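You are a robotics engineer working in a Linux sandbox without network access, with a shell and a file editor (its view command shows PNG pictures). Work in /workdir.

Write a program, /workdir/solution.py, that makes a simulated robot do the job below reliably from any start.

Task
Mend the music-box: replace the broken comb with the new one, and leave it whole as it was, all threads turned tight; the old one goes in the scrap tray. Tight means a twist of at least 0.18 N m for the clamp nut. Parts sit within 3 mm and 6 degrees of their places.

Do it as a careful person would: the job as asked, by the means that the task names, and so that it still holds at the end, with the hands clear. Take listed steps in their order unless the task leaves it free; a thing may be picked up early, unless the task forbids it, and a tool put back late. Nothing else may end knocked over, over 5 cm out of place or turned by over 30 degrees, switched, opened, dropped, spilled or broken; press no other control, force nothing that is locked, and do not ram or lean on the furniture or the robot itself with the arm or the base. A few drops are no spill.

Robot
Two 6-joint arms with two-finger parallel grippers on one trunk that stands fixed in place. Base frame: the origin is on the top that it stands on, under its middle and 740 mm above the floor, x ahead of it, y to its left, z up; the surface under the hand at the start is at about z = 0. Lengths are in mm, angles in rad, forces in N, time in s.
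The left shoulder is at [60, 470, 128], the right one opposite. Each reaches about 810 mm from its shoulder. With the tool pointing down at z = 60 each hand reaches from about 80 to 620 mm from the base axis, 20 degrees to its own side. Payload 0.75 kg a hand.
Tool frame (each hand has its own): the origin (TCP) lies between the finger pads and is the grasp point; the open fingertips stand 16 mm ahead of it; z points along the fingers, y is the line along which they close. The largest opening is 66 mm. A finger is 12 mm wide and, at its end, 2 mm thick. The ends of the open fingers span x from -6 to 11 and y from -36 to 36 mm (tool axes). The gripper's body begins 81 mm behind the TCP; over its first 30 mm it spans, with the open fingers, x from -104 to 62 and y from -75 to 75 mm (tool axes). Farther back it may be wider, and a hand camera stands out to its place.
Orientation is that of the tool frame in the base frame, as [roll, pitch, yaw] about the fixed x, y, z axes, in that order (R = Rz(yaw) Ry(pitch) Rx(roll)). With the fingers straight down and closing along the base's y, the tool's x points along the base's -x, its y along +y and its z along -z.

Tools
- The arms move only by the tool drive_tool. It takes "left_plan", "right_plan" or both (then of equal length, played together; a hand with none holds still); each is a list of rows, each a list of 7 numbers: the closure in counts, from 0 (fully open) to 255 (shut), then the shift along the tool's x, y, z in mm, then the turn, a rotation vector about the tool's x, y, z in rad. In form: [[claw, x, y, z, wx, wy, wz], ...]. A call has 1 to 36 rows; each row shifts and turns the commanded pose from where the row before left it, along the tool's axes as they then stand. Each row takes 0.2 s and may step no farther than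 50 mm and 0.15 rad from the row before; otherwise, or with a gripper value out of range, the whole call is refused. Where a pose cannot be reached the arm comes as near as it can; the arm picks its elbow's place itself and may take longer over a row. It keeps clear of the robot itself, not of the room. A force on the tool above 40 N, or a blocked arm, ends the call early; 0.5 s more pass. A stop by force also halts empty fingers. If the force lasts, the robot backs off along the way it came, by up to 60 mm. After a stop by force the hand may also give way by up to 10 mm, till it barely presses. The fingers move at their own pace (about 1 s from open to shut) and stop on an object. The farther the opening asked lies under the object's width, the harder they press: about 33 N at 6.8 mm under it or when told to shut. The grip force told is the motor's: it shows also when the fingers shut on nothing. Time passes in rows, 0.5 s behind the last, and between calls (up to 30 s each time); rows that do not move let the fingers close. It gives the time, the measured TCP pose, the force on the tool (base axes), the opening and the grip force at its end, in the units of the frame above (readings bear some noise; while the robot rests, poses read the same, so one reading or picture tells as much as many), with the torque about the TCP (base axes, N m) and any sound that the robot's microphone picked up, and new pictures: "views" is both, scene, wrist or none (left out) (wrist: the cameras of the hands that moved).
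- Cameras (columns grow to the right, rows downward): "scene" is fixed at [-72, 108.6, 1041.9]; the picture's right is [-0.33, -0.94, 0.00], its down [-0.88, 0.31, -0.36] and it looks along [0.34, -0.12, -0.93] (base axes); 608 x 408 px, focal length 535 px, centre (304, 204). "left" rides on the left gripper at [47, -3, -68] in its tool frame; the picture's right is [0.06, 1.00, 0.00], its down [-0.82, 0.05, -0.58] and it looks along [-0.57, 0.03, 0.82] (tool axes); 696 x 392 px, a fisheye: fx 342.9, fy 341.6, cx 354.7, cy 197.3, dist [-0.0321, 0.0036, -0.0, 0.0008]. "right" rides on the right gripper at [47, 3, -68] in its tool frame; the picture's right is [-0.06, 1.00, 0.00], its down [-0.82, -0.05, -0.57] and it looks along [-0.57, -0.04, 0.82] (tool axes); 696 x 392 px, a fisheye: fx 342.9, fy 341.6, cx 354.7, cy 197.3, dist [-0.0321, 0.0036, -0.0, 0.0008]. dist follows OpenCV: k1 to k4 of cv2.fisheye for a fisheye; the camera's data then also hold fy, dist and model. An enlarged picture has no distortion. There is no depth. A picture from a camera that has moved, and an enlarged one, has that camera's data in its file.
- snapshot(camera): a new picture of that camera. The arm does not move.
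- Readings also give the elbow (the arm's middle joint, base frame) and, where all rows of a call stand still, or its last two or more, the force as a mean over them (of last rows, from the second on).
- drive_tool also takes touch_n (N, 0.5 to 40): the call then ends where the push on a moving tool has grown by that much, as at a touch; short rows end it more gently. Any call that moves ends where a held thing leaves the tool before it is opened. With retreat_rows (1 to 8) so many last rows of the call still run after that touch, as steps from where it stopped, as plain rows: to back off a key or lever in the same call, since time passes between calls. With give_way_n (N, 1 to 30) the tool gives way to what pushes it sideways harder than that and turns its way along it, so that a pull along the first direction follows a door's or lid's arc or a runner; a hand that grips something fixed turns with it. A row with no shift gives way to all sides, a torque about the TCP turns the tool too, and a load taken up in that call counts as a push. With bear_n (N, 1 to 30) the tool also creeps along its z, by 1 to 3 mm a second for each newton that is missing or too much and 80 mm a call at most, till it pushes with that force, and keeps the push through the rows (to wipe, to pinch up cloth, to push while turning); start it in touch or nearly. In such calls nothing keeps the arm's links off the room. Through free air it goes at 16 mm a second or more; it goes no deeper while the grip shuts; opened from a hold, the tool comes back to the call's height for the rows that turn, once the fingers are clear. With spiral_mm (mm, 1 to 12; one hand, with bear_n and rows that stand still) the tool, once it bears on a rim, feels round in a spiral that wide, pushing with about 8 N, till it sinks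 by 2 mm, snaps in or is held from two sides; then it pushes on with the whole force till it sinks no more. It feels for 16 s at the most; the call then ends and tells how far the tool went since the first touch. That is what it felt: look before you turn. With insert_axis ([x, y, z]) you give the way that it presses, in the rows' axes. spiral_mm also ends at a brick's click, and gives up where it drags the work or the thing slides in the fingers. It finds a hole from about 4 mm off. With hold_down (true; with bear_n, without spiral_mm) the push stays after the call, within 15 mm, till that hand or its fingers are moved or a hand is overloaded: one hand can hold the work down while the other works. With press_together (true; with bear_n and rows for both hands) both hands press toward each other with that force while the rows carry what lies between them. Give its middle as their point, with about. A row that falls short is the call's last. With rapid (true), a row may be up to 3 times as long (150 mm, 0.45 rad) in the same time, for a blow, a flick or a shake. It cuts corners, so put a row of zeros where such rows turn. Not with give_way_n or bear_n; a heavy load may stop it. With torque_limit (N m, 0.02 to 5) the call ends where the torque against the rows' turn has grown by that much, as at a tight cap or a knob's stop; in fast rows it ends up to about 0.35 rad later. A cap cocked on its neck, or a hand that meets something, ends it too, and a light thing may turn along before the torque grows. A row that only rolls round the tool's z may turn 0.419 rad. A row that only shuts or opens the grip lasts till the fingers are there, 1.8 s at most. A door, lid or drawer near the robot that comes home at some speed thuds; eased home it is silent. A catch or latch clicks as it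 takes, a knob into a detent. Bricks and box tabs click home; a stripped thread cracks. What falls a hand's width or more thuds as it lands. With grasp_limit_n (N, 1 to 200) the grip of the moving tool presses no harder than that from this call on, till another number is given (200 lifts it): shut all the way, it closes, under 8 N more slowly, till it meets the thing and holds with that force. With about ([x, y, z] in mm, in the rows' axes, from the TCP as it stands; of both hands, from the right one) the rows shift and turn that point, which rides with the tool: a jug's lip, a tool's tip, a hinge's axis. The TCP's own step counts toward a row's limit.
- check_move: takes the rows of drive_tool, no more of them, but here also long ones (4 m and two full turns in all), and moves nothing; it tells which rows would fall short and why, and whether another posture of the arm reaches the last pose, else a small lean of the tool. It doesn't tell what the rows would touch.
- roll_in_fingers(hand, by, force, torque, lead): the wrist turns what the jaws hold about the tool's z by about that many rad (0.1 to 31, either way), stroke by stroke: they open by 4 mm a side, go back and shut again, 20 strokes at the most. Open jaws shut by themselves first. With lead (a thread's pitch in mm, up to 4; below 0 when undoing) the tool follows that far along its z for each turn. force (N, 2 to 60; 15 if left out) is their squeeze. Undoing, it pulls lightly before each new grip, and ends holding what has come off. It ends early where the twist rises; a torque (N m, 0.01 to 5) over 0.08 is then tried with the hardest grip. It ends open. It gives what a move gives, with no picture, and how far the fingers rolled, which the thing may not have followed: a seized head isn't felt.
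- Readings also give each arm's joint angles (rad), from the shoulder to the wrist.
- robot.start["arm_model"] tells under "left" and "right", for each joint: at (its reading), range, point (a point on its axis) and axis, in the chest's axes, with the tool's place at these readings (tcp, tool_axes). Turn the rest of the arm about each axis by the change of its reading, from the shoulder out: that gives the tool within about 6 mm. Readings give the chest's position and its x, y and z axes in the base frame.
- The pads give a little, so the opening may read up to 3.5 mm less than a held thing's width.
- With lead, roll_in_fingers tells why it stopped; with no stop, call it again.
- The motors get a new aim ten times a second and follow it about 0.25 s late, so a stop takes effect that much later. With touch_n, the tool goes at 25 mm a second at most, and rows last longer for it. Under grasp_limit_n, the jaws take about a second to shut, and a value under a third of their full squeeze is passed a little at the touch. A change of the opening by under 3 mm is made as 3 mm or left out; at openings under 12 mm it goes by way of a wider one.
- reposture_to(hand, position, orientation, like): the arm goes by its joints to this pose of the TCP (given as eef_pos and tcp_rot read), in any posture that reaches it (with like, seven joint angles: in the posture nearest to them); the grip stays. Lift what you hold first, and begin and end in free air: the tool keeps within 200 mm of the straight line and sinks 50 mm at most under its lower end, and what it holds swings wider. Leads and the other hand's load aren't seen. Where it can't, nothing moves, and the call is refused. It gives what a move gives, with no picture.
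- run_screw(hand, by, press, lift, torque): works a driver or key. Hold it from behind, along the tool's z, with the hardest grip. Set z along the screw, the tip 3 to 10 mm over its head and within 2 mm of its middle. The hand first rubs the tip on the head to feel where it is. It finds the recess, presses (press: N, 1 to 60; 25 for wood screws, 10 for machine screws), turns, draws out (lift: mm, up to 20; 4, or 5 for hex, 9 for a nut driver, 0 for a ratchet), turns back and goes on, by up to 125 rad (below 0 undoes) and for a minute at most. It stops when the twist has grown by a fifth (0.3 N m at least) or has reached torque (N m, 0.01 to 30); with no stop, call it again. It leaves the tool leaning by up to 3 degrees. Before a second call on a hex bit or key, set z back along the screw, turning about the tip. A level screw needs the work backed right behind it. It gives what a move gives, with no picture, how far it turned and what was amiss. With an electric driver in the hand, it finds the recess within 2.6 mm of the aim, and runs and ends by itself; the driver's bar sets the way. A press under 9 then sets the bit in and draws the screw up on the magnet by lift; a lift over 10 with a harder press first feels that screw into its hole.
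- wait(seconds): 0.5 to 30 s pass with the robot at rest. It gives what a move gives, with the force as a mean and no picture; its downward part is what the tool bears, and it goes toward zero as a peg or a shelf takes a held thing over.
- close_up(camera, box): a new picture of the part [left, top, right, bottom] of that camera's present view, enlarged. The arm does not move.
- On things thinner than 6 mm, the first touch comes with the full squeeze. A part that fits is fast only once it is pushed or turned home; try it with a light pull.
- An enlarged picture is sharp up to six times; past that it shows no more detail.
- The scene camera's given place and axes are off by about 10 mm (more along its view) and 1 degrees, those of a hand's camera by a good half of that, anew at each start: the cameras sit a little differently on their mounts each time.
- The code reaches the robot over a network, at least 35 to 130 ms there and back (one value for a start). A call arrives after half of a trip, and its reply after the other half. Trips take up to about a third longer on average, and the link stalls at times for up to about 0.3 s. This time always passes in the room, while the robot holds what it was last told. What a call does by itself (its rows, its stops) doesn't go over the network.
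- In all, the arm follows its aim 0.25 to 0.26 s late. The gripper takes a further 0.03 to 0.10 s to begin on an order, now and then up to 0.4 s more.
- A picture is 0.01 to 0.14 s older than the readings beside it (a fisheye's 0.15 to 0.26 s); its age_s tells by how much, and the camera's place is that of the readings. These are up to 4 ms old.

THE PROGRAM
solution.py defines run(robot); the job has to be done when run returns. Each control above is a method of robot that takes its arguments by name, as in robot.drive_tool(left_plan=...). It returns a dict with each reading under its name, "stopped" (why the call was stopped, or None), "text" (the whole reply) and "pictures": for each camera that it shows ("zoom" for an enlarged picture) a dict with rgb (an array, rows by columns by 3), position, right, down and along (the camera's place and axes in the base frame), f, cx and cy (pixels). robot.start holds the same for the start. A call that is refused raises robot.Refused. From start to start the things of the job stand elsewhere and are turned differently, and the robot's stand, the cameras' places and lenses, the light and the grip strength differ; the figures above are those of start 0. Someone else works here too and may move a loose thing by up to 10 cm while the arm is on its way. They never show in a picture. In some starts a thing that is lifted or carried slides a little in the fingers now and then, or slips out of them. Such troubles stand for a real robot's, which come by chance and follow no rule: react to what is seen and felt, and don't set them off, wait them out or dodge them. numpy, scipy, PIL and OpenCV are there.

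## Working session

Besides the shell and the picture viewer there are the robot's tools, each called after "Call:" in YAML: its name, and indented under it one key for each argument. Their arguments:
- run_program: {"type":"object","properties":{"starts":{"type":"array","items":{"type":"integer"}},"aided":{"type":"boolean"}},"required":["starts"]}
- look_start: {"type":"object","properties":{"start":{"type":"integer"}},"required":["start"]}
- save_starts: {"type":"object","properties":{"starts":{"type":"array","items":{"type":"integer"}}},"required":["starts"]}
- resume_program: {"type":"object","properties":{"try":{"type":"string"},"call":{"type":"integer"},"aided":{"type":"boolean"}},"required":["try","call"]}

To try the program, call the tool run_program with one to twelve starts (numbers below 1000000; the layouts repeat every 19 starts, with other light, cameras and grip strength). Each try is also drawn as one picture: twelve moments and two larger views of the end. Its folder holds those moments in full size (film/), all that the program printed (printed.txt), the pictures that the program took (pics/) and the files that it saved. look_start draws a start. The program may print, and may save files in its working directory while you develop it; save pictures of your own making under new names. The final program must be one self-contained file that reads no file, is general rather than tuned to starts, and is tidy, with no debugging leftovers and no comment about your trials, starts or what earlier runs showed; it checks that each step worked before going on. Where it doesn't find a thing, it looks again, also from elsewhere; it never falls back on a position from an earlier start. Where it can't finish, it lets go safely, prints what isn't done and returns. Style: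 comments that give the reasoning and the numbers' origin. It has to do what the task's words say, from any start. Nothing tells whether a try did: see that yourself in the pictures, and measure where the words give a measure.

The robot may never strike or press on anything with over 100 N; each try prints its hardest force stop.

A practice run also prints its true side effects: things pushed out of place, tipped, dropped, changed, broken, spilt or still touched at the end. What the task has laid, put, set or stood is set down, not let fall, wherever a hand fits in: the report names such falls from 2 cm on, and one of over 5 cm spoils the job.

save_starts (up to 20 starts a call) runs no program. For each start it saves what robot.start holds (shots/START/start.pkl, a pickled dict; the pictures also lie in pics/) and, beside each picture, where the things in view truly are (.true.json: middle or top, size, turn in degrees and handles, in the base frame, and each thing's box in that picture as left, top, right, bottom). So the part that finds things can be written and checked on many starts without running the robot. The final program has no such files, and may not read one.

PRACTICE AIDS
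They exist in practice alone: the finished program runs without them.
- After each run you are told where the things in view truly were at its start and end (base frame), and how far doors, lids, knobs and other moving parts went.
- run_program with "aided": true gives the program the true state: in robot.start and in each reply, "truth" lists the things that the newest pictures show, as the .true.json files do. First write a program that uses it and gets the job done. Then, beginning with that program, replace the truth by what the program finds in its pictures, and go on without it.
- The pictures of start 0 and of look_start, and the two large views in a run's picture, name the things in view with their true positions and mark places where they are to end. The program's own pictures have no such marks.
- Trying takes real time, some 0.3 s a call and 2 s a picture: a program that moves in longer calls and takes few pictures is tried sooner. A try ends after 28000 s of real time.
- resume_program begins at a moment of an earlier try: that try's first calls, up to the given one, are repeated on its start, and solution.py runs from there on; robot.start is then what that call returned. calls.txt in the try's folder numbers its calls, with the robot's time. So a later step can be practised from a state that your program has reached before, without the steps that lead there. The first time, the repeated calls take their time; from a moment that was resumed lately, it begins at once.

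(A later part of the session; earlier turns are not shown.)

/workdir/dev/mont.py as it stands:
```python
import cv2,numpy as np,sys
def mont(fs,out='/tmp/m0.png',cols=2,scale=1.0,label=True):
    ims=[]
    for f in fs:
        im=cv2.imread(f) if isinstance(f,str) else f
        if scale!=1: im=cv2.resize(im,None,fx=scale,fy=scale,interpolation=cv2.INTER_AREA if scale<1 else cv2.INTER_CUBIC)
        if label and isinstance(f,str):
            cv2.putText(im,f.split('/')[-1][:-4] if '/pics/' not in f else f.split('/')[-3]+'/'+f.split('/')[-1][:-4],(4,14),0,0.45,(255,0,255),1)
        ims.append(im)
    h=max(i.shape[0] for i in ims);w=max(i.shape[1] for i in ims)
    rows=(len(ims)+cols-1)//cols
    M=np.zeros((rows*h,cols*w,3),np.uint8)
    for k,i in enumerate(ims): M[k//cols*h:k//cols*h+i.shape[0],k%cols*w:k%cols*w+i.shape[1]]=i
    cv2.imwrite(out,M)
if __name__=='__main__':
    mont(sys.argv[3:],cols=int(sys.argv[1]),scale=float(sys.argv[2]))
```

View /tmp/m0.png

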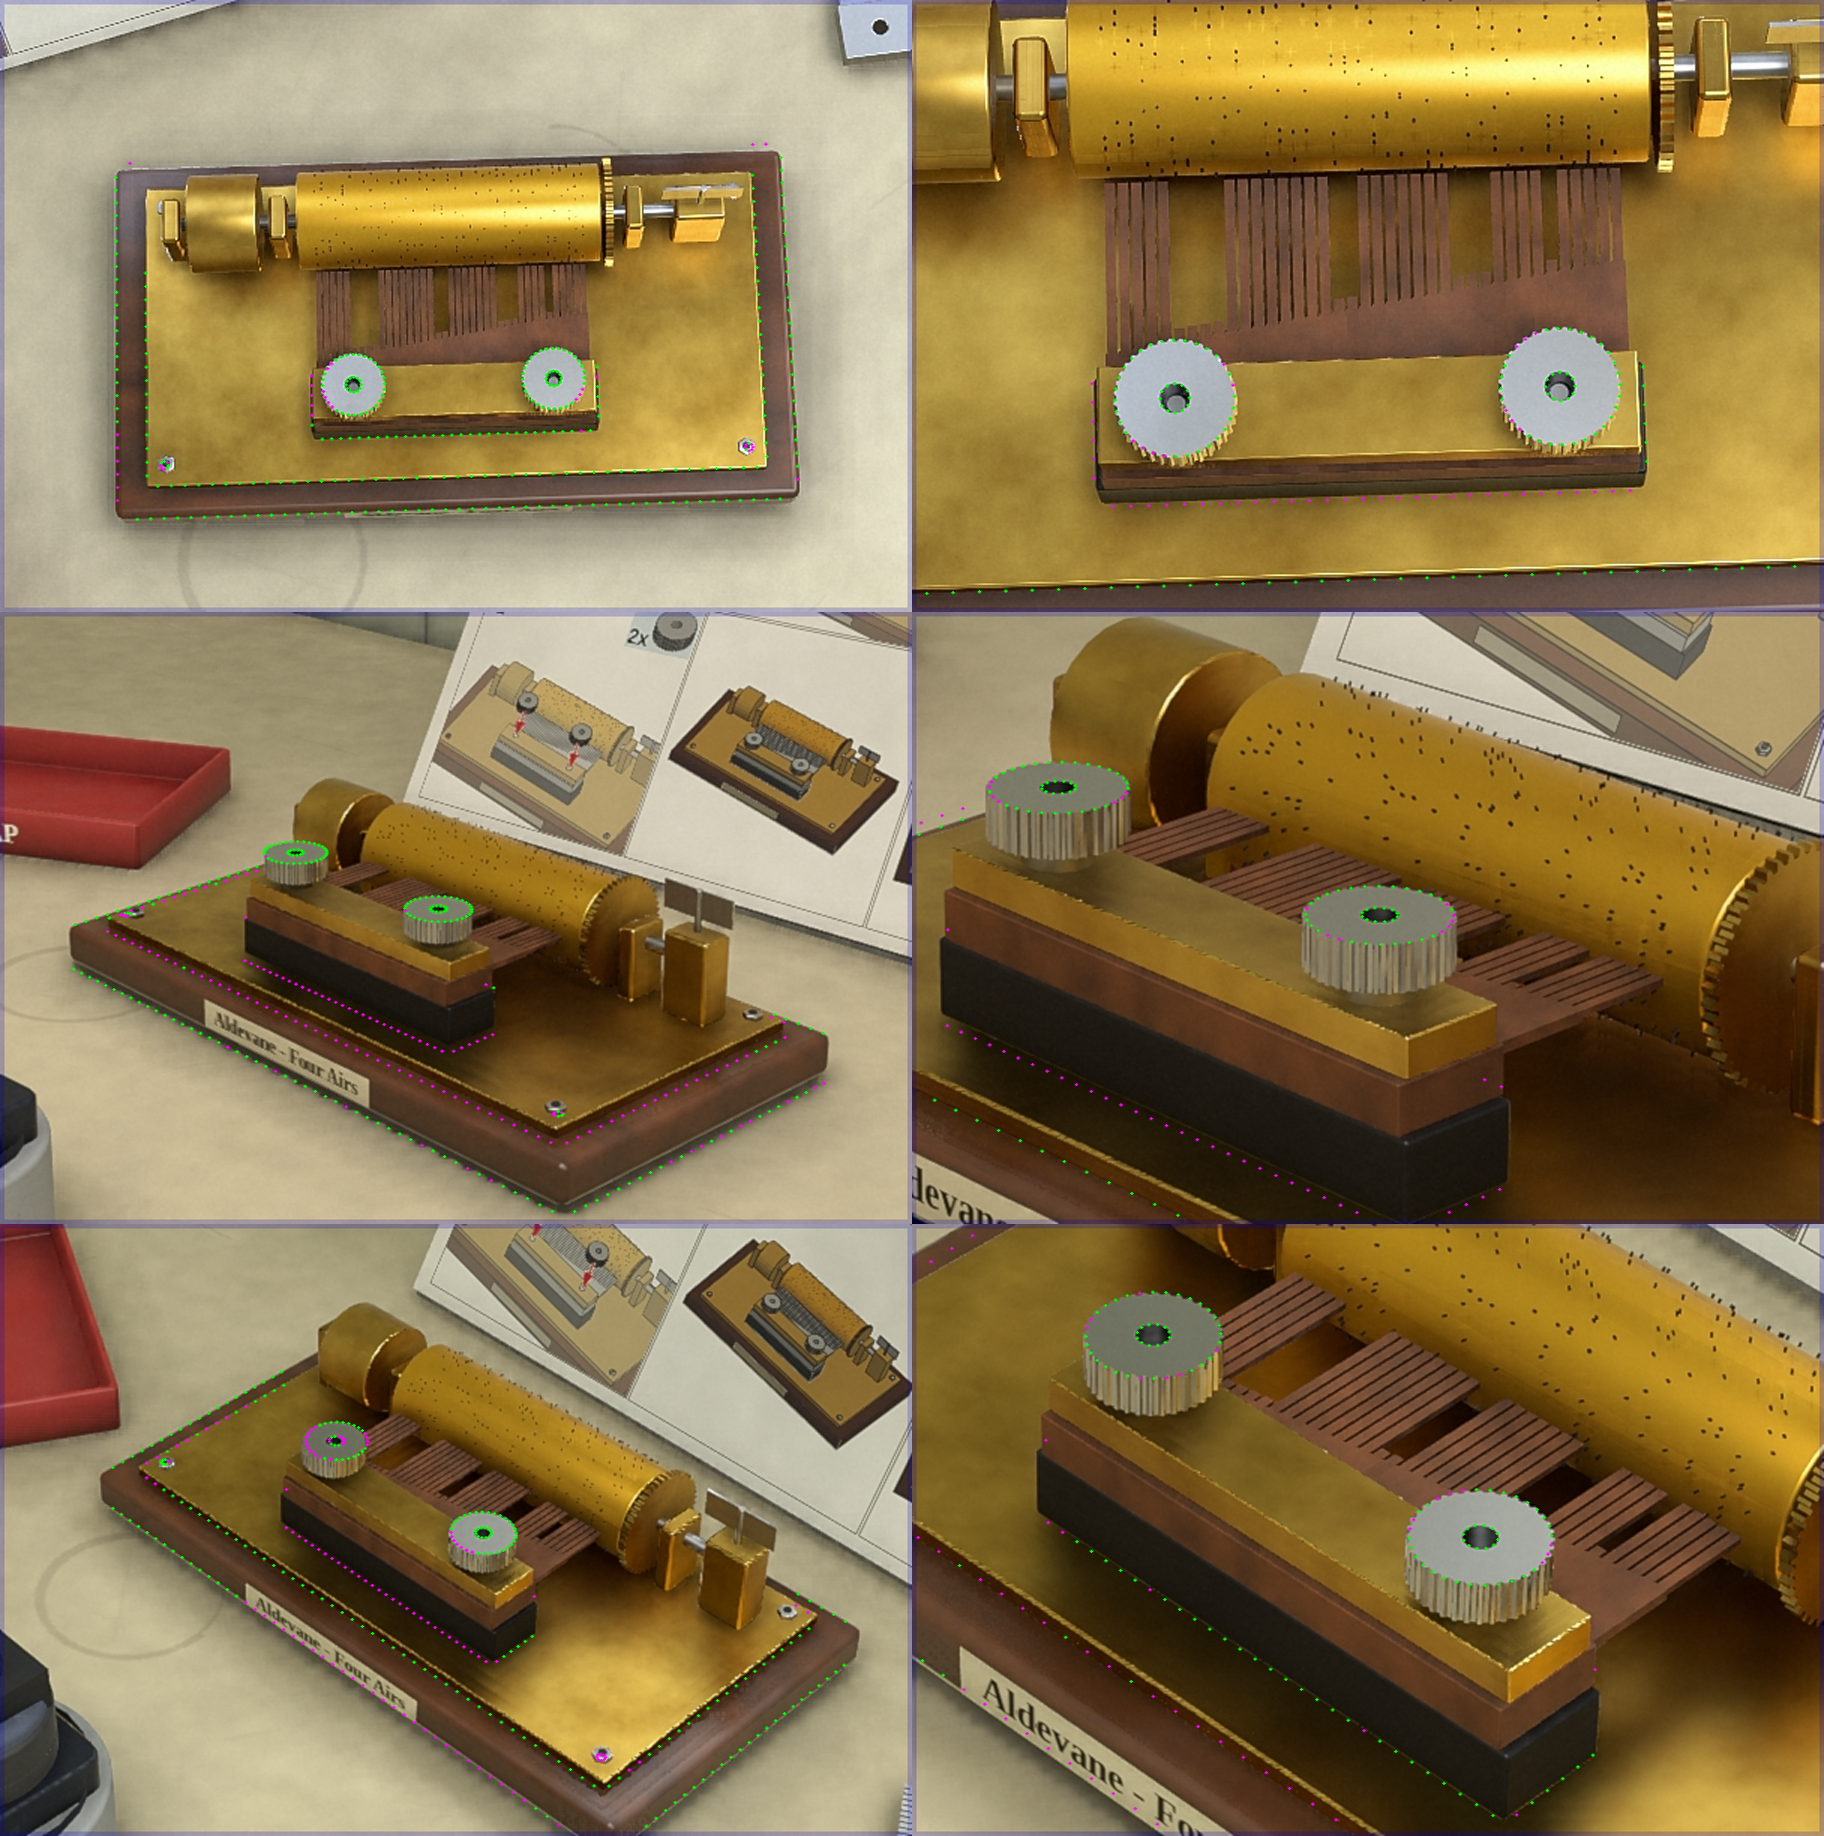

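```bash
cd /workdir; ls; ls dev src runs; cat src/10_geometry.py
```

```text
dev
pics
runs
shots
solution.py
src
start0
dev:
an3.py
box0.py
box1.py
dv.py
e1.py
e2.py
e3.py
e4.py
e5.py
e6.py
e7.py
fing.pkl
fing.py
kin.py
lib0.py
mont.py
vis0.py

runs:
002_start17
002_start7
002_start8
003_start17
004_start17
005_start3
006_start17
007_start5
008_start3
009_start1
009_start11
009_start12
009_start13
009_start14
009_start18
009_start3
009_start8

src:
10_geometry.py
20_vision.py
import math

import cv2
import numpy as np
from scipy.spatial.transform import Rotation


# ---------------------------------------------------------------- geometry
# Poses are 4 x 4 matrices, lengths mm, angles rad.

def pose(rot=None, pos=(0, 0, 0)):
    m = np.eye(4)
    if rot is not None:
        m[:3, :3] = rot
    m[:3, 3] = pos
    return m


def shift(x=0.0, y=0.0, z=0.0):
    return pose(pos=(x, y, z))


def turn(vector):
    return cv2.Rodrigues(np.asarray(vector, float))[0]


def turn_vector(rot):
    return Rotation.from_matrix(rot[:3, :3]).as_rotvec()


def twist(v):
    """The pose that shifts by v[:3] and turns by the rotation vector v[3:]."""
    return pose(turn(v[3:]), v[:3])


def flat(x, y, heading, z=0.0):
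    return twist([x, y, z, 0, 0, heading])


def inverse(m):
    return pose(m[:3, :3].T, -m[:3, :3].T @ m[:3, 3])


def apply(m, points):
    return np.asarray(points, float) @ m[:3, :3].T + m[:3, 3]


def heading_of(m):
    return math.atan2(m[1, 0], m[0, 0])


def tilt_of(m):
    return math.acos(np.clip(m[2, 2], -1, 1))


def wrap(angle):
    return (angle + math.pi) % (2 * math.pi) - math.pi


def unit(v):
    v = np.asarray(v, float)
    return v / (np.linalg.norm(v, axis=-1, keepdims=True) + 1e-12)


def levelling(m):
    """The smallest turn that sets a pose's z upright."""
    axis = np.cross(m[:3, 2], [0, 0, 1])
    return turn(unit(axis) * tilt_of(m))


def downward(pos, heading):
    """A tool pose with the fingers straight down and the tool's x (the camera's side) at that heading."""
    c, s = math.cos(heading), math.sin(heading)
    return pose([[c, s, 0], [s, -c, 0], [0, 0, -1]], pos)
```

```bash
cd /workdir; cat src/20_vision.py; cat dev/dv.py; cat dev/box1.py
```

```text
# ---------------------------------------------------------------- pictures and edge fitting

# What changes from the inside of an edge to its outside.
ANY, LIGHTER, LESS_YELLOW, WARMER, LESS_RED = range(5)


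class Edges:
    """Points on a thing's edges, in its own frame, each with a direction out of the thing across that edge."""

    def __init__(self, points=(), along=(), out=(), kind=(), weight=()):
        self.points, self.along, self.out = (np.reshape(a, (-1, 3)).astype(float) for a in (points, along, out))
        self.kind = np.array(kind, int)
        self.weight = np.array(weight, float)

    def columns(self):
        return self.points, self.along, self.out, self.kind, self.weight

    def __len__(self):
        return len(self.kind)

    def __add__(self, other):
        return Edges(*(np.concatenate(pair) for pair in zip(self.columns(), other.columns())))

    def __getitem__(self, chosen):
        return Edges(*(column[chosen] for column in self.columns()))


def line(a, b, out, kind, pitch=4.0, weight=1.0):
    a, b = np.array(a, float), np.array(b, float)
    n = max(1, int(round(np.linalg.norm(b - a) / pitch)))
    part = (np.arange(n)[:, None] + 0.5) / n
    return Edges(a + (b - a) * part, [unit(b - a)] * n, [out] * n, [kind] * n, [weight] * n)


def ring(x, y, z, radius, kind, n=24, weight=1.0):
    angle = np.arange(n) * 2 * math.pi / n
    out = np.column_stack([np.cos(angle), np.sin(angle), np.zeros(n)])
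    return Edges([x, y, z] + radius * out, np.cross([0, 0, 1], out), out, [kind] * n, [weight] * n)


def outline(block, eye, kind, pitch=4.0, weight=1.0, rounding=0.0, top=False):
    """The outline of a block (x0, x1, y0, y1, z0, z1) seen from above, or with top the rim of its top face.

    A side that faces the eye ends in its lower edge, any other in its upper one.
    """
    edges = Edges()
    margin = rounding + 1.0
    for axis in (0, 1):
        other = 1 - axis
        for sign, place in ((-1, block[2 * axis]), (1, block[2 * axis + 1])):
            lower = (eye[axis] - place) * sign > 0 and not top
            a, out = np.zeros(3), np.zeros(3)
            out[axis] = sign
            a[axis] = place - sign * rounding
            a[2] = block[4] + rounding if lower else block[5] - rounding
            sight = a - eye
            sight[other] = 0
            across = unit(out - unit(sight) * (out @ unit(sight)))
            a += rounding * across
            b = a.copy()
            a[other], b[other] = block[2 * other] + margin, block[2 * other + 1] - margin
            edges += line(a, b, across, kind, pitch, weight)
    return edges


def behind(points, eye, blocks):
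    """Which points a block hides from the eye (slab test along each line of sight)."""
    hidden = np.zeros(len(points), bool)
    sight = eye - points
    sight = np.where(np.abs(sight) < 1e-9, 1e-9, sight)
    for block in blocks:
        a, b = (np.array(block[0::2]) - points) / sight, (np.array(block[1::2]) - points) / sight
        enter, leave = np.minimum(a, b).max(1), np.maximum(a, b).min(1)
        hidden |= (enter < leave) & (leave > 0.01) & (enter < 1)
    return hidden


class View:
    """One picture, with the camera's pose as far as it is known."""

    def __init__(self, picture, camera=None):
        self.picture = picture
        if camera is None:
            axes = np.column_stack([picture['right'], picture['down'], picture['along']])
            camera = pose(Rotation.from_matrix(axes).as_matrix(), picture['position'])
        self.camera = camera
        self.rgb = cv2.GaussianBlur(picture['rgb'].astype(np.float32), (0, 0), 0.7)
        r, g, b = cv2.split(self.rgb)
        total = r + g + b + 30
        # One layer for each kind of edge, scaled so that a step of 1 is a clear one.
        self.layers = cv2.merge([np.log(total) / 0.2, (b - g) / total / 0.08, (r - b) / total / 0.08, (g - r) / total / 0.08])
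        self.clear = np.zeros(total.shape, np.uint8)
        self.clear[3:-3, 3:-3] = 1
        if picture.get('model') == 'fisheye':
            # The lens leaves the picture's corners black.
            rows, columns = np.indices(total.shape)
            self.clear[np.hypot(columns - picture['cx'], rows - picture['cy']) > 335] = 0

    def pixels(self, points):
        """Where points in the camera's frame fall in the picture."""
        c = self.picture
        if c.get('model') == 'fisheye':
            radius = np.hypot(points[..., 0], points[..., 1]) + 1e-9
            angle = np.minimum(np.arctan2(radius, points[..., 2]), 1.5)
            scale = angle * np.polyval([*c['dist'][::-1], 1], angle ** 2) / radius
        else:
            scale = 1 / np.maximum(points[..., 2], 1e-3)
        return np.stack([c['cx'] + c['f'] * scale * points[..., 0],
                         c['cy'] + c.get('fy', c['f']) * scale * points[..., 1]], -1)

    def sights(self, pixels):
        """The lines of sight through pixels, in the camera's frame."""
        c = self.picture
        xy = (np.asarray(pixels, float) - [c['cx'], c['cy']]) / [c['f'], c.get('fy', c['f'])]
        if c.get('model') != 'fisheye':
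            return unit(np.concatenate([xy, np.ones_like(xy[..., :1])], -1))
        bent = np.linalg.norm(xy, axis=-1, keepdims=True)
        angle = bent
        for _ in range(8):
            angle = bent / np.polyval([*c['dist'][::-1], 1], angle ** 2)
        return np.concatenate([unit(xy) * np.sin(angle), np.cos(angle)], -1)

    def seen(self, place, points):
        return self.pixels(apply(inverse(self.camera) @ place, points))

    def eye(self, place):
        return (inverse(place) @ self.camera)[:3, 3]

    @staticmethod
    def sample(image, pixels, nearest=False):
        grid = pixels.reshape(len(pixels), -1, 2).astype(np.float32)
        values = cv2.remap(image, grid, None, cv2.INTER_NEAREST if nearest else cv2.INTER_LINEAR)
        return values.reshape(pixels.shape[:-1] + image.shape[2:])

    def shows(self, pixels):
        return self.sample(self.clear, pixels, nearest=True) > 0

    def cover(self, polygon, margin):
        """Marks a part of the picture as hidden."""
        corners = [np.round(np.clip(polygon, -3000, 3000)).astype(np.int32)]
        cv2.fillPoly(self.clear, corners, 0)
        cv2.polylines(self.clear, corners, True, 0, 2 * margin + 1)

    def trace(self, place, edges):
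        """The edge points' pixels and the outward normals there."""
        at = self.seen(place, edges.points)
        along = unit(self.seen(place, edges.points + 0.1 * edges.along) - at)
        normal = np.stack([-along[:, 1], along[:, 0]], -1)
        outward = self.seen(place, edges.points + 0.1 * edges.out) - at
        return at, normal * np.sign((normal * outward).sum(-1, keepdims=True))

    def contrast(self, at, normal, kind, span):
        """From 0 to 1: how clearly the picture changes across these pixels as an edge of that kind does."""
        step = self.sample(self.layers, at + span * normal) - self.sample(self.layers, at - span * normal)
        kind = np.reshape(kind, (-1,) + (1,) * (at.ndim - 1))
        signed = np.take_along_axis(step, np.broadcast_to(np.maximum(kind - 1, 0), step.shape[:-1] + (1,)), -1)
        return np.clip(np.where(kind == ANY, np.abs(step).max(-1, keepdims=True), signed)[..., 0], 0, 1)

    def find_edges(self, at, normal, kind, reach):
        """How far along its normal each point's edge lies (px), and whether one was found."""
        offsets = np.arange(-reach - 1, reach + 1.01, 0.5)
        grid = at[:, None] + offsets[None, :, None] * normal[:, None]
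        normals = normal[:, None]
        slope = np.linalg.norm(self.sample(self.rgb, grid + 0.75 * normals) - self.sample(self.rgb, grid - 0.75 * normals), axis=-1)
        peak = np.zeros_like(slope, bool)
        peak[:, 2:-2] = (slope[:, 2:-2] >= slope[:, 1:-3]) & (slope[:, 2:-2] > slope[:, 3:-1])
        # A slope of 7 grey levels stands out of the grain; among clear edges the nearer one is preferred.
        worth = self.contrast(grid, normals, kind, 2.0) * peak * (slope > 7) * self.shows(grid)
        best = (worth * slope ** 0.5 * np.exp(-0.5 * (offsets / reach) ** 2)).argmax(1).clip(2, len(offsets) - 3)
        rows = np.arange(len(at))
        before, here, after = (slope[rows, best + k] for k in (-1, 0, 1))
        fine = np.clip(0.25 * (before - after) / np.minimum(before - 2 * here + after, -1e-6), -0.3, 0.3)
        return offsets[best] + fine, worth[rows, best] > 0.35


class Fit:
    """A thing's pose as fitted to a picture; share is the part of its visible edge points that were found."""

    def __init__(self, place, share=0.0, count=0, spread=None):
        self.place, self.share, self.count, self.spread = place, share, count, spread


def fit(view, model, guess, doubt, reaches=(6, 4, 3, 2, 1.5), start=None):
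    """Fits a model's edges to a picture by reweighted least squares.

    model(eye) gives the edges seen from that point. doubt is how far the guess may be off: shifts along and turns
    about the thing's own axes.
    """
    doubt = np.array(doubt, float)
    nudges = np.diag([0.01] * 3 + [1e-4] * 3)
    place = guess if start is None else start
    for reach in reaches:
        edges = model(view.eye(place))
        edges = edges[view.shows(view.seen(place, edges.points))] if len(edges) else edges
        if len(edges) < 8:
            return Fit(place)
        at, normal = view.trace(place, edges)
        offset, found = view.find_edges(at, normal, edges.kind, reach)
        target = at + offset[:, None] * normal
        slopes = np.stack([((view.seen(place @ twist(n), edges.points) - at) * normal).sum(1) / n.sum() for n in nudges], 1)
        for _ in range(4):
            miss = ((target - view.seen(place, edges.points)) * normal).sum(1)
            # An edge point is good to about 0.7 px; one that lies far off the others belongs to something else.
            weight = edges.weight * found / (1 + (miss / (0.35 * reach)) ** 2) ** 2 / 0.7 ** 2
            away = inverse(guess) @ place
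            away = np.r_[away[:3, 3], turn_vector(away)]
            normal_matrix = slopes.T @ (weight[:, None] * slopes) + np.diag(doubt ** -2)
            place = place @ twist(np.linalg.solve(normal_matrix, slopes.T @ (weight * miss) - away / doubt ** 2))
    good = found & (np.abs(miss) < 1.0)
    return Fit(place, (edges.weight * good).sum() / edges.weight.sum(), int(good.sum()),
               np.sqrt(np.diag(np.linalg.inv(normal_matrix))))
import sys,glob,pickle,json
sys.path.insert(0,'/workdir/dev')
for _f in sorted(glob.glob('/workdir/src/*.py')): exec(compile(open(_f).read(),_f,'exec'))
from mont import mont
np.set_printoptions(precision=2,suppress=True,linewidth=200)
def load(f):
    c=json.load(open(f[:-4]+'.json'));c['rgb']=cv2.imread(f)[...,::-1].copy();return c
def metas():
    for f in sorted(glob.glob('runs/009_start*/meta.pkl')):
        yield int(f.split('start')[1].split('/')[0]),pickle.load(open(f,'rb'))
def draw(view,items,scale=2,crop=None,text='',gamma=1.0):
    im=view.picture['rgb'][...,::-1].copy()
    if gamma!=1: im=(255*(im/255.)**gamma).astype(np.uint8)
    im[view.clear==0]=im[view.clear==0]*.8+np.array([40,0,0])
    im=cv2.resize(im,None,fx=scale,fy=scale,interpolation=cv2.INTER_CUBIC)
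    for model,place in items:
        e=model(view.eye(place))
        if not len(e): continue
        at,n=view.trace(place,e);off,fd=view.find_edges(at,n,e.kind,1.5);sh=view.shows(at)
        for u,o,f,s in zip(at,off,fd,sh):
            if s: cv2.circle(im,tuple(int(round(v*16)) for v in (u+.5)*scale-.5),int(16*max(1,scale*.6)),(0,255,0) if f and abs(o)<1 else (255,0,255),-1,cv2.LINE_AA,4)
    if crop: im=im[int(crop[1]*scale):int(crop[3]*scale),int(crop[0]*scale):int(crop[2]*scale)].copy()
    cv2.putText(im,text,(4,16),0,.5,(255,0,0),2)
    return im
def true_place(T,name,k=0):
    t=T[name][k];return flat(t['centre'][0],t['centre'][1],math.radians(t['yaw']),t['foot_top_z'][0])
exec(open('dev/dv.py').read())
from scipy.optimize import least_squares
D0=dict(wx=150,wy=80,wz=20,wz0=1,wr=2.5,px=136,py=68,pz0=20,pz=24,sx=128,sy=60,sz=27,sr=1.7,bx=62,by0=-50,by1=-22,nr=13,hr=3.2,nx=42,ny=-36)
def mk(D):
    def model(eye):
        e=outline((-D['wx'],D['wx'],-D['wy'],D['wy'],D['wz0'],D['wz']),eye,LIGHTER,6,rounding=D['wr'])
        e+=outline((-D['px'],D['px'],-D['py'],D['py'],D['pz0'],D['pz']),eye,LESS_YELLOW,6)
        for s in(1,-1):
            e+=ring(s*D['sx'],-D['sy'],D['sz'],D['sr'],LIGHTER,8)
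        e+=outline((-D['bx'],D['bx'],D['by0'],D['by1'],D['pz'],42),eye,WARMER,4)
        for s in(1,-1):
            e+=ring(s*D['nx'],D['ny'],74,D['nr'],WARMER,32)+ring(s*D['nx'],D['ny'],74,D['hr'],LIGHTER,12)
        return e
    return model
OCC=[(-130,126,18,68,25,78),(-60,60,-49,19,43,52),(-60,60,-47,-25,52,60),(31,53,-47,-25,60,73),(-53,-31,-47,-25,60,73),(-60,60,-48,-24,25,41)]
def vis(D):
    def model(eye):
        e=mk(D)(eye);return e[~behind(e.points,eye,OCC)]
    return model
def search(view,model,guess,reach,step,span=3):
    e=model(view.eye(guess));g=np.arange(-reach,reach+.01,step);out=[]
    _,n=view.trace(guess,e)
    d=np.array([(x,y,0) for x in g for y in g])
    at=view.seen(guess,e.points[:,None]+d[None])
    sh=view.shows(at);sc=(view.contrast(at,n[:,None],e.kind,span)*sh*e.weight[:,None]).sum(0)/((sh*e.weight[:,None]).sum(0)+20)
    res=[]
    for k in np.argsort(-sc):
        if all(np.linalg.norm(d[k]-r)>2.5*step for r in res):res.append(d[k])
        if len(res)==4:break
    return [guess@shift(*r) for r in res]
if __name__=='__main__':
    views=[]
    for s,(x,y,a) in {7:(241,16,-115),8:(263,-7,-95),17:(247,-10,-89)}.items():
        for k in(1,3):
            v=View(load(f'runs/002_start{s}/pics/00{k}_zoom.png'));g=flat(x,y,math.radians(a))
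            best=None
            for dz in(-25,-12,0,12,25):
                g2=shift(*(v.camera[:3,2]*dz))@g
                for c in search(v,vis(D0),g2,30,1.0,4):
                    f=fit(v,vis(D0),g,[20,20,20,.015,.015,.02],(10,6,4,3,2),c)
                    if best is None or f.share>best.share:best=f
            print(s,k,best.share,best.count);views.append([v,best.place,g])
    mont([draw(v,[(vis(D0),p)],1.5) for v,p,g in views],cols=2)
    pickle.dump([(v.picture,p,g) for v,p,g in views],open('/tmp/views.pkl','wb'))
```

```bash
cd /workdir; cat dev/lib0.py; cat dev/kin.py; cat dev/e6.py; cat dev/fing.py; cat solution.py | tail -80
```

```text
import numpy as np, cv2, json, math
from scipy.spatial.transform import Rotation as Rot
np.set_printoptions(precision=2,suppress=True,linewidth=200)
def Rrpy(r): return Rot.from_euler('xyz',r).as_matrix()
def down(yaw):
    # tool z down, tool x at heading yaw (rad)
    c,s=math.cos(yaw),math.sin(yaw)
    return np.array([[c,s,0],[s,-c,0],[0,0,-1.]])
class Arm:
    def __init__(s,robot,side,st):
        s.r=robot;s.side=side;s.st=st;s.claw=0
    def upd(s,r):
        s.st.update(r); return r
    @property
    def p(s): return np.array(s.st[s.side+'_eef_pos'])
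    @property
    def R(s): return Rrpy(s.st[s.side+'_tcp_rot'])
    def g(s,k): return s.st[s.side+'_'+k]
    def rows(s,p,R,step=30,astep=0.12,n=None):
        p0,R0=s.p,s.R
        rv=Rot.from_matrix(R0.T@R).as_rotvec()
        if n is None: n=max(1,int(math.ceil(max(np.linalg.norm(p-p0)/step,np.linalg.norm(rv)/astep))))
        out=[];Rc=R0
        for i in range(n):
            out.append([s.claw,*map(float,Rc.T@(p-p0)/n),*map(float,rv/n)])
            Rc=Rc@Rot.from_rotvec(rv/n).as_matrix()
        return out
    def drive(s,rows,tag='',**k):
        while len(rows)>36:
            s.upd(s.r.drive_tool(**{s.side+'_plan':rows[:36]})); rows=rows[36:]
        r=s.upd(s.r.drive_tool(**{s.side+'_plan':rows},**k))
        s.show(tag,r)
        return r
    def show(s,tag,r):
        print(f"{tag} t={r.get('time')} p={s.p} rot={np.array(s.g('tcp_rot'))*57.3} F={s.g('force')} T={s.g('wrist_torque')} gap={s.g('finger_gap')} gf={s.g('grasp_force')} stop={r['stopped']}")
        extra=[l for l in r['text'].split('\n') if not l.startswith(('left_','right_','time','chest','left joints','right joints'))]
        if extra: print('    ',extra)
    def go(s,p,R,it=1,step=30,**k):
        p=np.array(p,float)
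        for i in range(it):
            r=s.drive(s.rows(p,R,step),tag=f'go{p}',**(k if i==it-1 else {}))
            pass
        return r
    def rel(s,d,n=1,**k):
        d=s.R.T@np.array(d,float)/n
        return s.drive([[s.claw,*map(float,d),0,0,0]]*n,tag=f'rel{d*n}',**k)
    def grip(s,c,**k):
        s.claw=c
        return s.drive([[c,0,0,0,0,0,0]],tag=f'grip{c}',**k)
def things(r): 
    d={}
    for t in r['truth']: d.setdefault(t['name'],[]).append(t)
    return d
def proj(c,p):
    d=np.array(p)-c['position']
    return np.array([c['cx']+c['f']*d@c['right']/(d@c['along']), c['cy']+c['f']*d@c['down']/(d@c['along'])])
def zoom(robot,c,p,w=60):
    u=proj(c,p)
    b=[max(0,int(u[0]-w)),max(0,int(u[1]-w*.67)),min(608,int(u[0]+w)),min(408,int(u[1]+w*.67))]
    return robot.close_up(camera='scene',box=b)
def pitched(inward,phi,cam_in=True):
    # tool z = down leaning toward 'inward' by phi; tool x toward inward if cam_in
    z=np.array([0,0,-1.])*math.cos(phi)+inward*math.sin(phi)
    x=inward*math.cos(phi)+np.array([0,0,1.])*math.sin(phi)
    if not cam_in: x=-x
    return np.column_stack([x,np.cross(z,x),z])
import numpy as np
from scipy.spatial.transform import Rotation as Rot
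np.set_printoptions(precision=2,suppress=True,linewidth=200)
J=[0,1,3,4,5,6]
class Kin:
    def __init__(s,st,side):
        m=st['arm_model'][side]; C=np.array(st['chest axes']).T; c=np.array(st['chest position'])
        s.at=np.array(m['at'])[J]; s.pt=np.array(m['point'])[J]@C.T+c; ax=np.array(m['axis'])[J]@C.T
        s.ax=ax/np.linalg.norm(ax,axis=1)[:,None]; s.p0=C@np.array(m['tcp'])+c
        s.R0=Rot.from_matrix(C@np.array(m['tool_axes']).T).as_matrix(); s.range=np.array(m['range'])[J]
    def fk(s,q):
        R=np.eye(3);t=np.zeros(3);A=[];P=[]
        for i in range(6):
            A.append(R@s.ax[i]);P.append(R@s.pt[i]+t)
            Ri=Rot.from_rotvec(s.ax[i]*(q[i]-s.at[i])).as_matrix()
            t=R@(s.pt[i]-Ri@s.pt[i])+t; R=R@Ri
        p=R@s.p0+t; A=np.array(A)
        return p,R@s.R0,np.vstack([np.cross(A,p-np.array(P)).T,A.T])
    def ik(s,p,R,q):
        q=np.array(q,float)
        for _ in range(20):
            p1,R1,Jm=s.fk(q); e=np.r_[p-p1,Rot.from_matrix(R@R1.T).as_rotvec()]
            q+=np.linalg.solve(Jm,e)
            if np.abs(e).max()<1e-6:break
        return q
import pickle
def run(robot):
    st=dict(robot.start); log=[]
    A=Arm(robot,'right',st); K=Kin(st,'right')
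    A.show=lambda *a: None
    S={'p':A.p,'R':A.R}
    def path(poses,**k):
        rows=[]
        for p,R in poses:
            rows.append([0,*map(float,S['R'].T@(p-S['p'])),*map(float,Rot.from_matrix(S['R'].T@R).as_rotvec())]); S['p'],S['R']=p,R
        return A.drive(rows,**k)
    def line(p,R,n):
        rv=Rot.from_matrix(S['R'].T@R).as_rotvec()
        return [(S['p']+(p-S['p'])*(i+1)/n,S['R']@Rot.from_rotvec(rv*(i+1)/n).as_matrix()) for i in range(n)]
    def dith(p,R,amps):
        Jm=K.fk(np.array(A.g('joint angles'))[J])[2]; out=[]
        for a in amps:
            v=Jm@(a*1e-3*np.array([.8,1,-1,1,1,1])); out.append((p+v[:3],Rot.from_rotvec(v[3:]).as_matrix()@R))
        return out+[(p,R)]
    p0=np.array([230,-100,150.]);R0=down(math.pi)
    path(line(p0,R0,20))
    rng=np.random.default_rng(0)
    alt=lambda a,b,n,rep=1:[x*(-1)**i for i,x in enumerate(np.linspace(a,b,n)) for _ in range(rep)]
    for name,amps in (('none',[]),('a12',alt(16,4,12)),('b8x2',alt(14,4,8,2)),('c24',alt(16,4,24)),('d6',alt(16,6,6)),('e12big',alt(25,6,12))):
        E=[]
        for i in range(10):
            p=p0+rng.normal(0,6,3)
            path(line(p,R0,1)+dith(p,R0,amps))
            E.append(np.r_[A.p-p,Rot.from_matrix(A.R@R0.T).as_rotvec()*57.3])
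        E=np.array(E); print(name,'mean',E.mean(0),'sd',E.std(0),'t',st['time']); print(E[:,:3].T)
import sys;sys.path.insert(0,'dev')
from vis0 import *
def nominal(side):
    s=1 if side=='right' else -1
    return pose(Rot.from_matrix(np.column_stack([[-.06*s,.9982,0],[-.817,-.049*s,-.5745],[-.5735,-.035*s,.8185]])).as_matrix(),[47,2.8*s,-68.1])
def samples(V,gap):
    # V: A,B,C,D,E
    P=[];Tn=[];S=[]
    for sg in(1,-1):
        W=(V+[0,gap/2,0])*[1,sg,1]
        for i,j,n,a,b in((0,1,14,0,.93),(1,2,1,.5,.5),(2,3,6,.15,.85),(3,4,20,.05,1)):
            t=np.linspace(a,b,n)[:,None];P.append(W[i]+(W[j]-W[i])*t);Tn.append(np.tile((W[j]-W[i])/np.linalg.norm(W[j]-W[i]),(n,1)));S+= [sg]*n
    return np.vstack(P),np.vstack(Tn),np.array(S)
def pn(c,M,V,gap):
    P,Tn,S=samples(V,gap);Mi=inv(M)
    U=project(c,ap(Mi,P));d=project(c,ap(Mi,P+.1*Tn))-U;d/=np.linalg.norm(d,axis=1)[:,None]
    return U,np.stack([-d[:,1],d[:,0]],1)*S[:,None]   # outward
def grey(c): return cv2.GaussianBlur(c['rgb'].max(2).astype(np.float32),(0,0),.7)
def samp(g,U): return map_coordinates(g,[U[...,1],U[...,0]],order=1,mode='nearest')
def meas(g,U,N,rad):
    s=np.arange(-rad,rad+.01,.25);Q=U[:,None]+s[None,:,None]*N[:,None]
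    G=samp(g,Q+N[:,None]*.75)-samp(g,Q-N[:,None]*.75)
    k=G.argmax(1).clip(3,len(s)-4);i=np.arange(len(U))
    a,b,c=G[i,k-3],G[i,k],G[i,k+3];o=s[k]+.75*.5*(a-c)/np.minimum(a-2*b+c,-1e-6)
    ok=(b>12)&(U[:,1]<385)&(np.abs(o)<rad)
    return U+o.clip(-rad,rad)[:,None]*N,ok
if __name__=='__main__':
    V=np.array([[12,19,-12],[5,1.5,16],[5,0,16],[-5,0,16],[-12,1,-25.]])
    m=pickle.load(open('runs/009_start8/meta.pkl','rb'));x=m[2];c=x['pic']
    obs=np.array([[[500,150],[419,121],[415,121],[413.5,152],[442,260]],[[200,155],[261,129.5],[265.5,129.5],[272,160],[246,260]]])
    def f(v):
        M=nominal('right')@twist(np.r_[v[:3],0,0,0]);V=v[3:].reshape(5,3)
        r=[(project(c,ap(inv(M),(V+[0,20,0])*[1,sg,1]))-obs[k]).ravel() for k,sg in enumerate((1,-1))]
        return np.r_[r[0],r[1],v[:3]*.01,V[2,1]*10,V[3,1]*10,(V[2,2]-16)*10,(V[3,2]-16)*10,(V[2,0]+V[3,0]),(V[1,2]-16)*10,(V[4,1]-1),(V[0,0]-12)*.3]
    v=least_squares(f,np.r_[0,0,0,V.ravel()]).x;V=np.array([[14.4,17.56,-19.8],[7.5,1.6,16],[7.7,0,16],[-2.3,-.1,16],[-14.7,3.33,-17.65]])
    cams=[]
    for s,m in metas():
        for side in('left','right'):
            ims=[(x['pic'],grey(x['pic']),x['gap']) for x in m if x.get('side')==side and x['tag'] in('finger','comb','nut')]
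            best=None
            for dx in np.arange(-12,13,2):
              for dy in np.arange(-12,13,2):
                for dz in np.arange(-18,19,3):
                    c,g,gap=ims[1];U,N=pn(c,nominal(side)@twist([dx,dy,dz,0,0,0]),V,gap)
                    sc=np.mean(np.clip(samp(g,U+5*N),0,110)-np.clip(samp(g,U-5*N),0,110))
                    if best is None or sc>best[0]:best=(sc,dx,dy,dz)
            cams.append(dict(s=s,side=side,ims=ims,v=np.r_[best[1:],0,0,0].astype(float)))
    for rad in(6,3,2,1.5):
        for C in cams:
            M=nominal(C['side'])@twist(C['v']);C['obs']=[]
            for c,g,gap in C['ims']:
                U,N=pn(c,M,V,gap);Q,ok=meas(g,U,N,rad);C['obs'].append((Q,ok))
        V0=V.copy()
        def f(v):
            V=v[:15].reshape(5,3);r=[(V-V0).ravel()*.05,(V[1:4,2]-16)*100,[(V[1,0]-V[2,0])*100,(V[0,2]+20)*100,(V[4,2]+18)*100]]
            for k,C in enumerate(cams):
                w=v[15+6*k:21+6*k];M=nominal(C['side'])@twist(w);r.append(w/np.array([3,3,7]+[.006]*3)*.3)
                for (c,g,gap),(Q,ok) in zip(C['ims'],C['obs']):
                    U,N=pn(c,M,V,gap);r.append((((Q-U)*N).sum(1))[ok])
            return np.concatenate(r)
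        o=least_squares(f,np.r_[V.ravel(),np.concatenate([C['v'] for C in cams])],loss='soft_l1',f_scale=.4,max_nfev=12,x_scale=np.r_[[1]*15,np.tile([1,1,1,.01,.01,.01],len(cams))])
        V=o.x[:15].reshape(5,3)
        for k,C in enumerate(cams):C['v']=o.x[15+6*k:21+6*k]
        print(rad,np.median(np.abs(o.fun)),V.ravel())
    for C in cams:print(C['s'],C['side'],C['v'][:3],C['v'][3:]*57.3)
    pickle.dump((V,{(C['s'],C['side']):C['v'] for C in cams}),open('dev/fing.pkl','wb'))
    def p(s): return np.array(s.st[s.side+'_eef_pos'])
    @property
    def R(s): return Rrpy(s.st[s.side+'_tcp_rot'])
    def g(s,k): return s.st[s.side+'_'+k]
    def rows(s,p,R,step=30,astep=0.12,n=None):
        p0,R0=s.p,s.R
        rv=Rot.from_matrix(R0.T@R).as_rotvec()
        if n is None: n=max(1,int(math.ceil(max(np.linalg.norm(p-p0)/step,np.linalg.norm(rv)/astep))))
        out=[];Rc=R0
        for i in range(n):
            out.append([s.claw,*map(float,Rc.T@(p-p0)/n),*map(float,rv/n)])
            Rc=Rc@Rot.from_rotvec(rv/n).as_matrix()
        return out
    def drive(s,rows,tag='',**k):
        while len(rows)>36:
            s.upd(s.r.drive_tool(**{s.side+'_plan':rows[:36]})); rows=rows[36:]
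        r=s.upd(s.r.drive_tool(**{s.side+'_plan':rows},**k))
        s.show(tag,r)
        return r
    def show(s,tag,r):
        print(f"{tag} t={r.get('time')} p={s.p} rot={np.array(s.g('tcp_rot'))*57.3} F={s.g('force')} T={s.g('wrist_torque')} gap={s.g('finger_gap')} gf={s.g('grasp_force')} stop={r['stopped']}")
        extra=[l for l in r['text'].split('\n') if not l.startswith(('left_','right_','time','chest','left joints','right joints'))]
        if extra: print('    ',extra)
    def go(s,p,R,it=1,step=30,**k):
        p=np.array(p,float)
        for i in range(it):
            r=s.drive(s.rows(p,R,step),tag=f'go{p}',**(k if i==it-1 else {}))
            pass
        return r
    def rel(s,d,n=1,**k):
        d=s.R.T@np.array(d,float)/n
        return s.drive([[s.claw,*map(float,d),0,0,0]]*n,tag=f'rel{d*n}',**k)
    def grip(s,c,**k):
        s.claw=c
        return s.drive([[c,0,0,0,0,0,0]],tag=f'grip{c}',**k)
def things(r): 
    d={}
    for t in r['truth']: d.setdefault(t['name'],[]).append(t)
    return d
def proj(c,p):
    d=np.array(p)-c['position']
    return np.array([c['cx']+c['f']*d@c['right']/(d@c['along']), c['cy']+c['f']*d@c['down']/(d@c['along'])])
def zoom(robot,c,p,w=60):
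    u=proj(c,p)
    b=[max(0,int(u[0]-w)),max(0,int(u[1]-w*.67)),min(608,int(u[0]+w)),min(408,int(u[1]+w*.67))]
    return robot.close_up(camera='scene',box=b)
def pitched(inward,phi,cam_in=True):
    # tool z = down leaning toward 'inward' by phi; tool x toward inward if cam_in
    z=np.array([0,0,-1.])*math.cos(phi)+inward*math.sin(phi)
    x=inward*math.cos(phi)+np.array([0,0,1.])*math.sin(phi)
    if not cam_in: x=-x
    return np.column_stack([x,np.cross(z,x),z])
def run(robot):
    st=dict(robot.start); T=things(st)
    arms={s:Arm(robot,s,st) for s in('left','right')}
    meta=[]
    def shot(side,tag):
        r=robot.snapshot(camera=side); A=arms[side]
        meta.append(dict(tag=tag,side=side,pic=r['pictures'][side],p=A.p,R=A.R,gap=A.g('finger_gap'),q=A.g('joint angles'),truth=T))
    for a in arms.values(): a.show=lambda *a:None
    arms['left'].go([330,330,250],down(math.pi)); arms['right'].go([380,-330,250],down(math.pi))
    meta.append(dict(tag='scene',pic=robot.snapshot(camera='scene')['pictures']['scene'],truth=T))
    b=T['musical box'][0]; yaw=math.radians(b['yaw']); c=np.array(b['centre']); c[2]=0
    ex=np.array([math.cos(yaw),math.sin(yaw),0]); ey=np.array([-ex[1],ex[0],0]); ez=np.array([0,0,1.])
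    for side,sg in(('right',1),('left',-1)):
        A=arms[side]; home=A.p
        for cl in (0,100,180):
            A.grip(cl); robot.wait(seconds=0.5); shot(side,'finger')
        A.claw=0
        A.go(c-30*ey+230*ez,down(yaw-math.pi/2)); shot(side,'high')
        A.claw=100
        A.go(c+sg*42*ex-36*ey+115*ez,down(yaw-math.pi/2),2); shot(side,'nut')
        A.go(c+sg*42*ex-36*ey+115*ez,down(yaw-math.pi/2+sg*math.pi/2),2); shot(side,'nut90')
        A.go(c+sg*70*ex-36*ey+100*ez,down(yaw-math.pi/2+sg*math.pi/2),2); shot(side,'end')
        A.go(A.p+[0,0,120],A.R)
        A.go(home,down(math.pi))
    A=arms['right'];b=T['new comb'][0]; yaw=math.radians(b['yaw']); c=np.array(b['centre']); c[2]=0
    A.claw=0
    A.go(c+[0,0,120],down(math.pi),2); shot('right','comb')
    pickle.dump(meta,open('meta.pkl','wb'))
```

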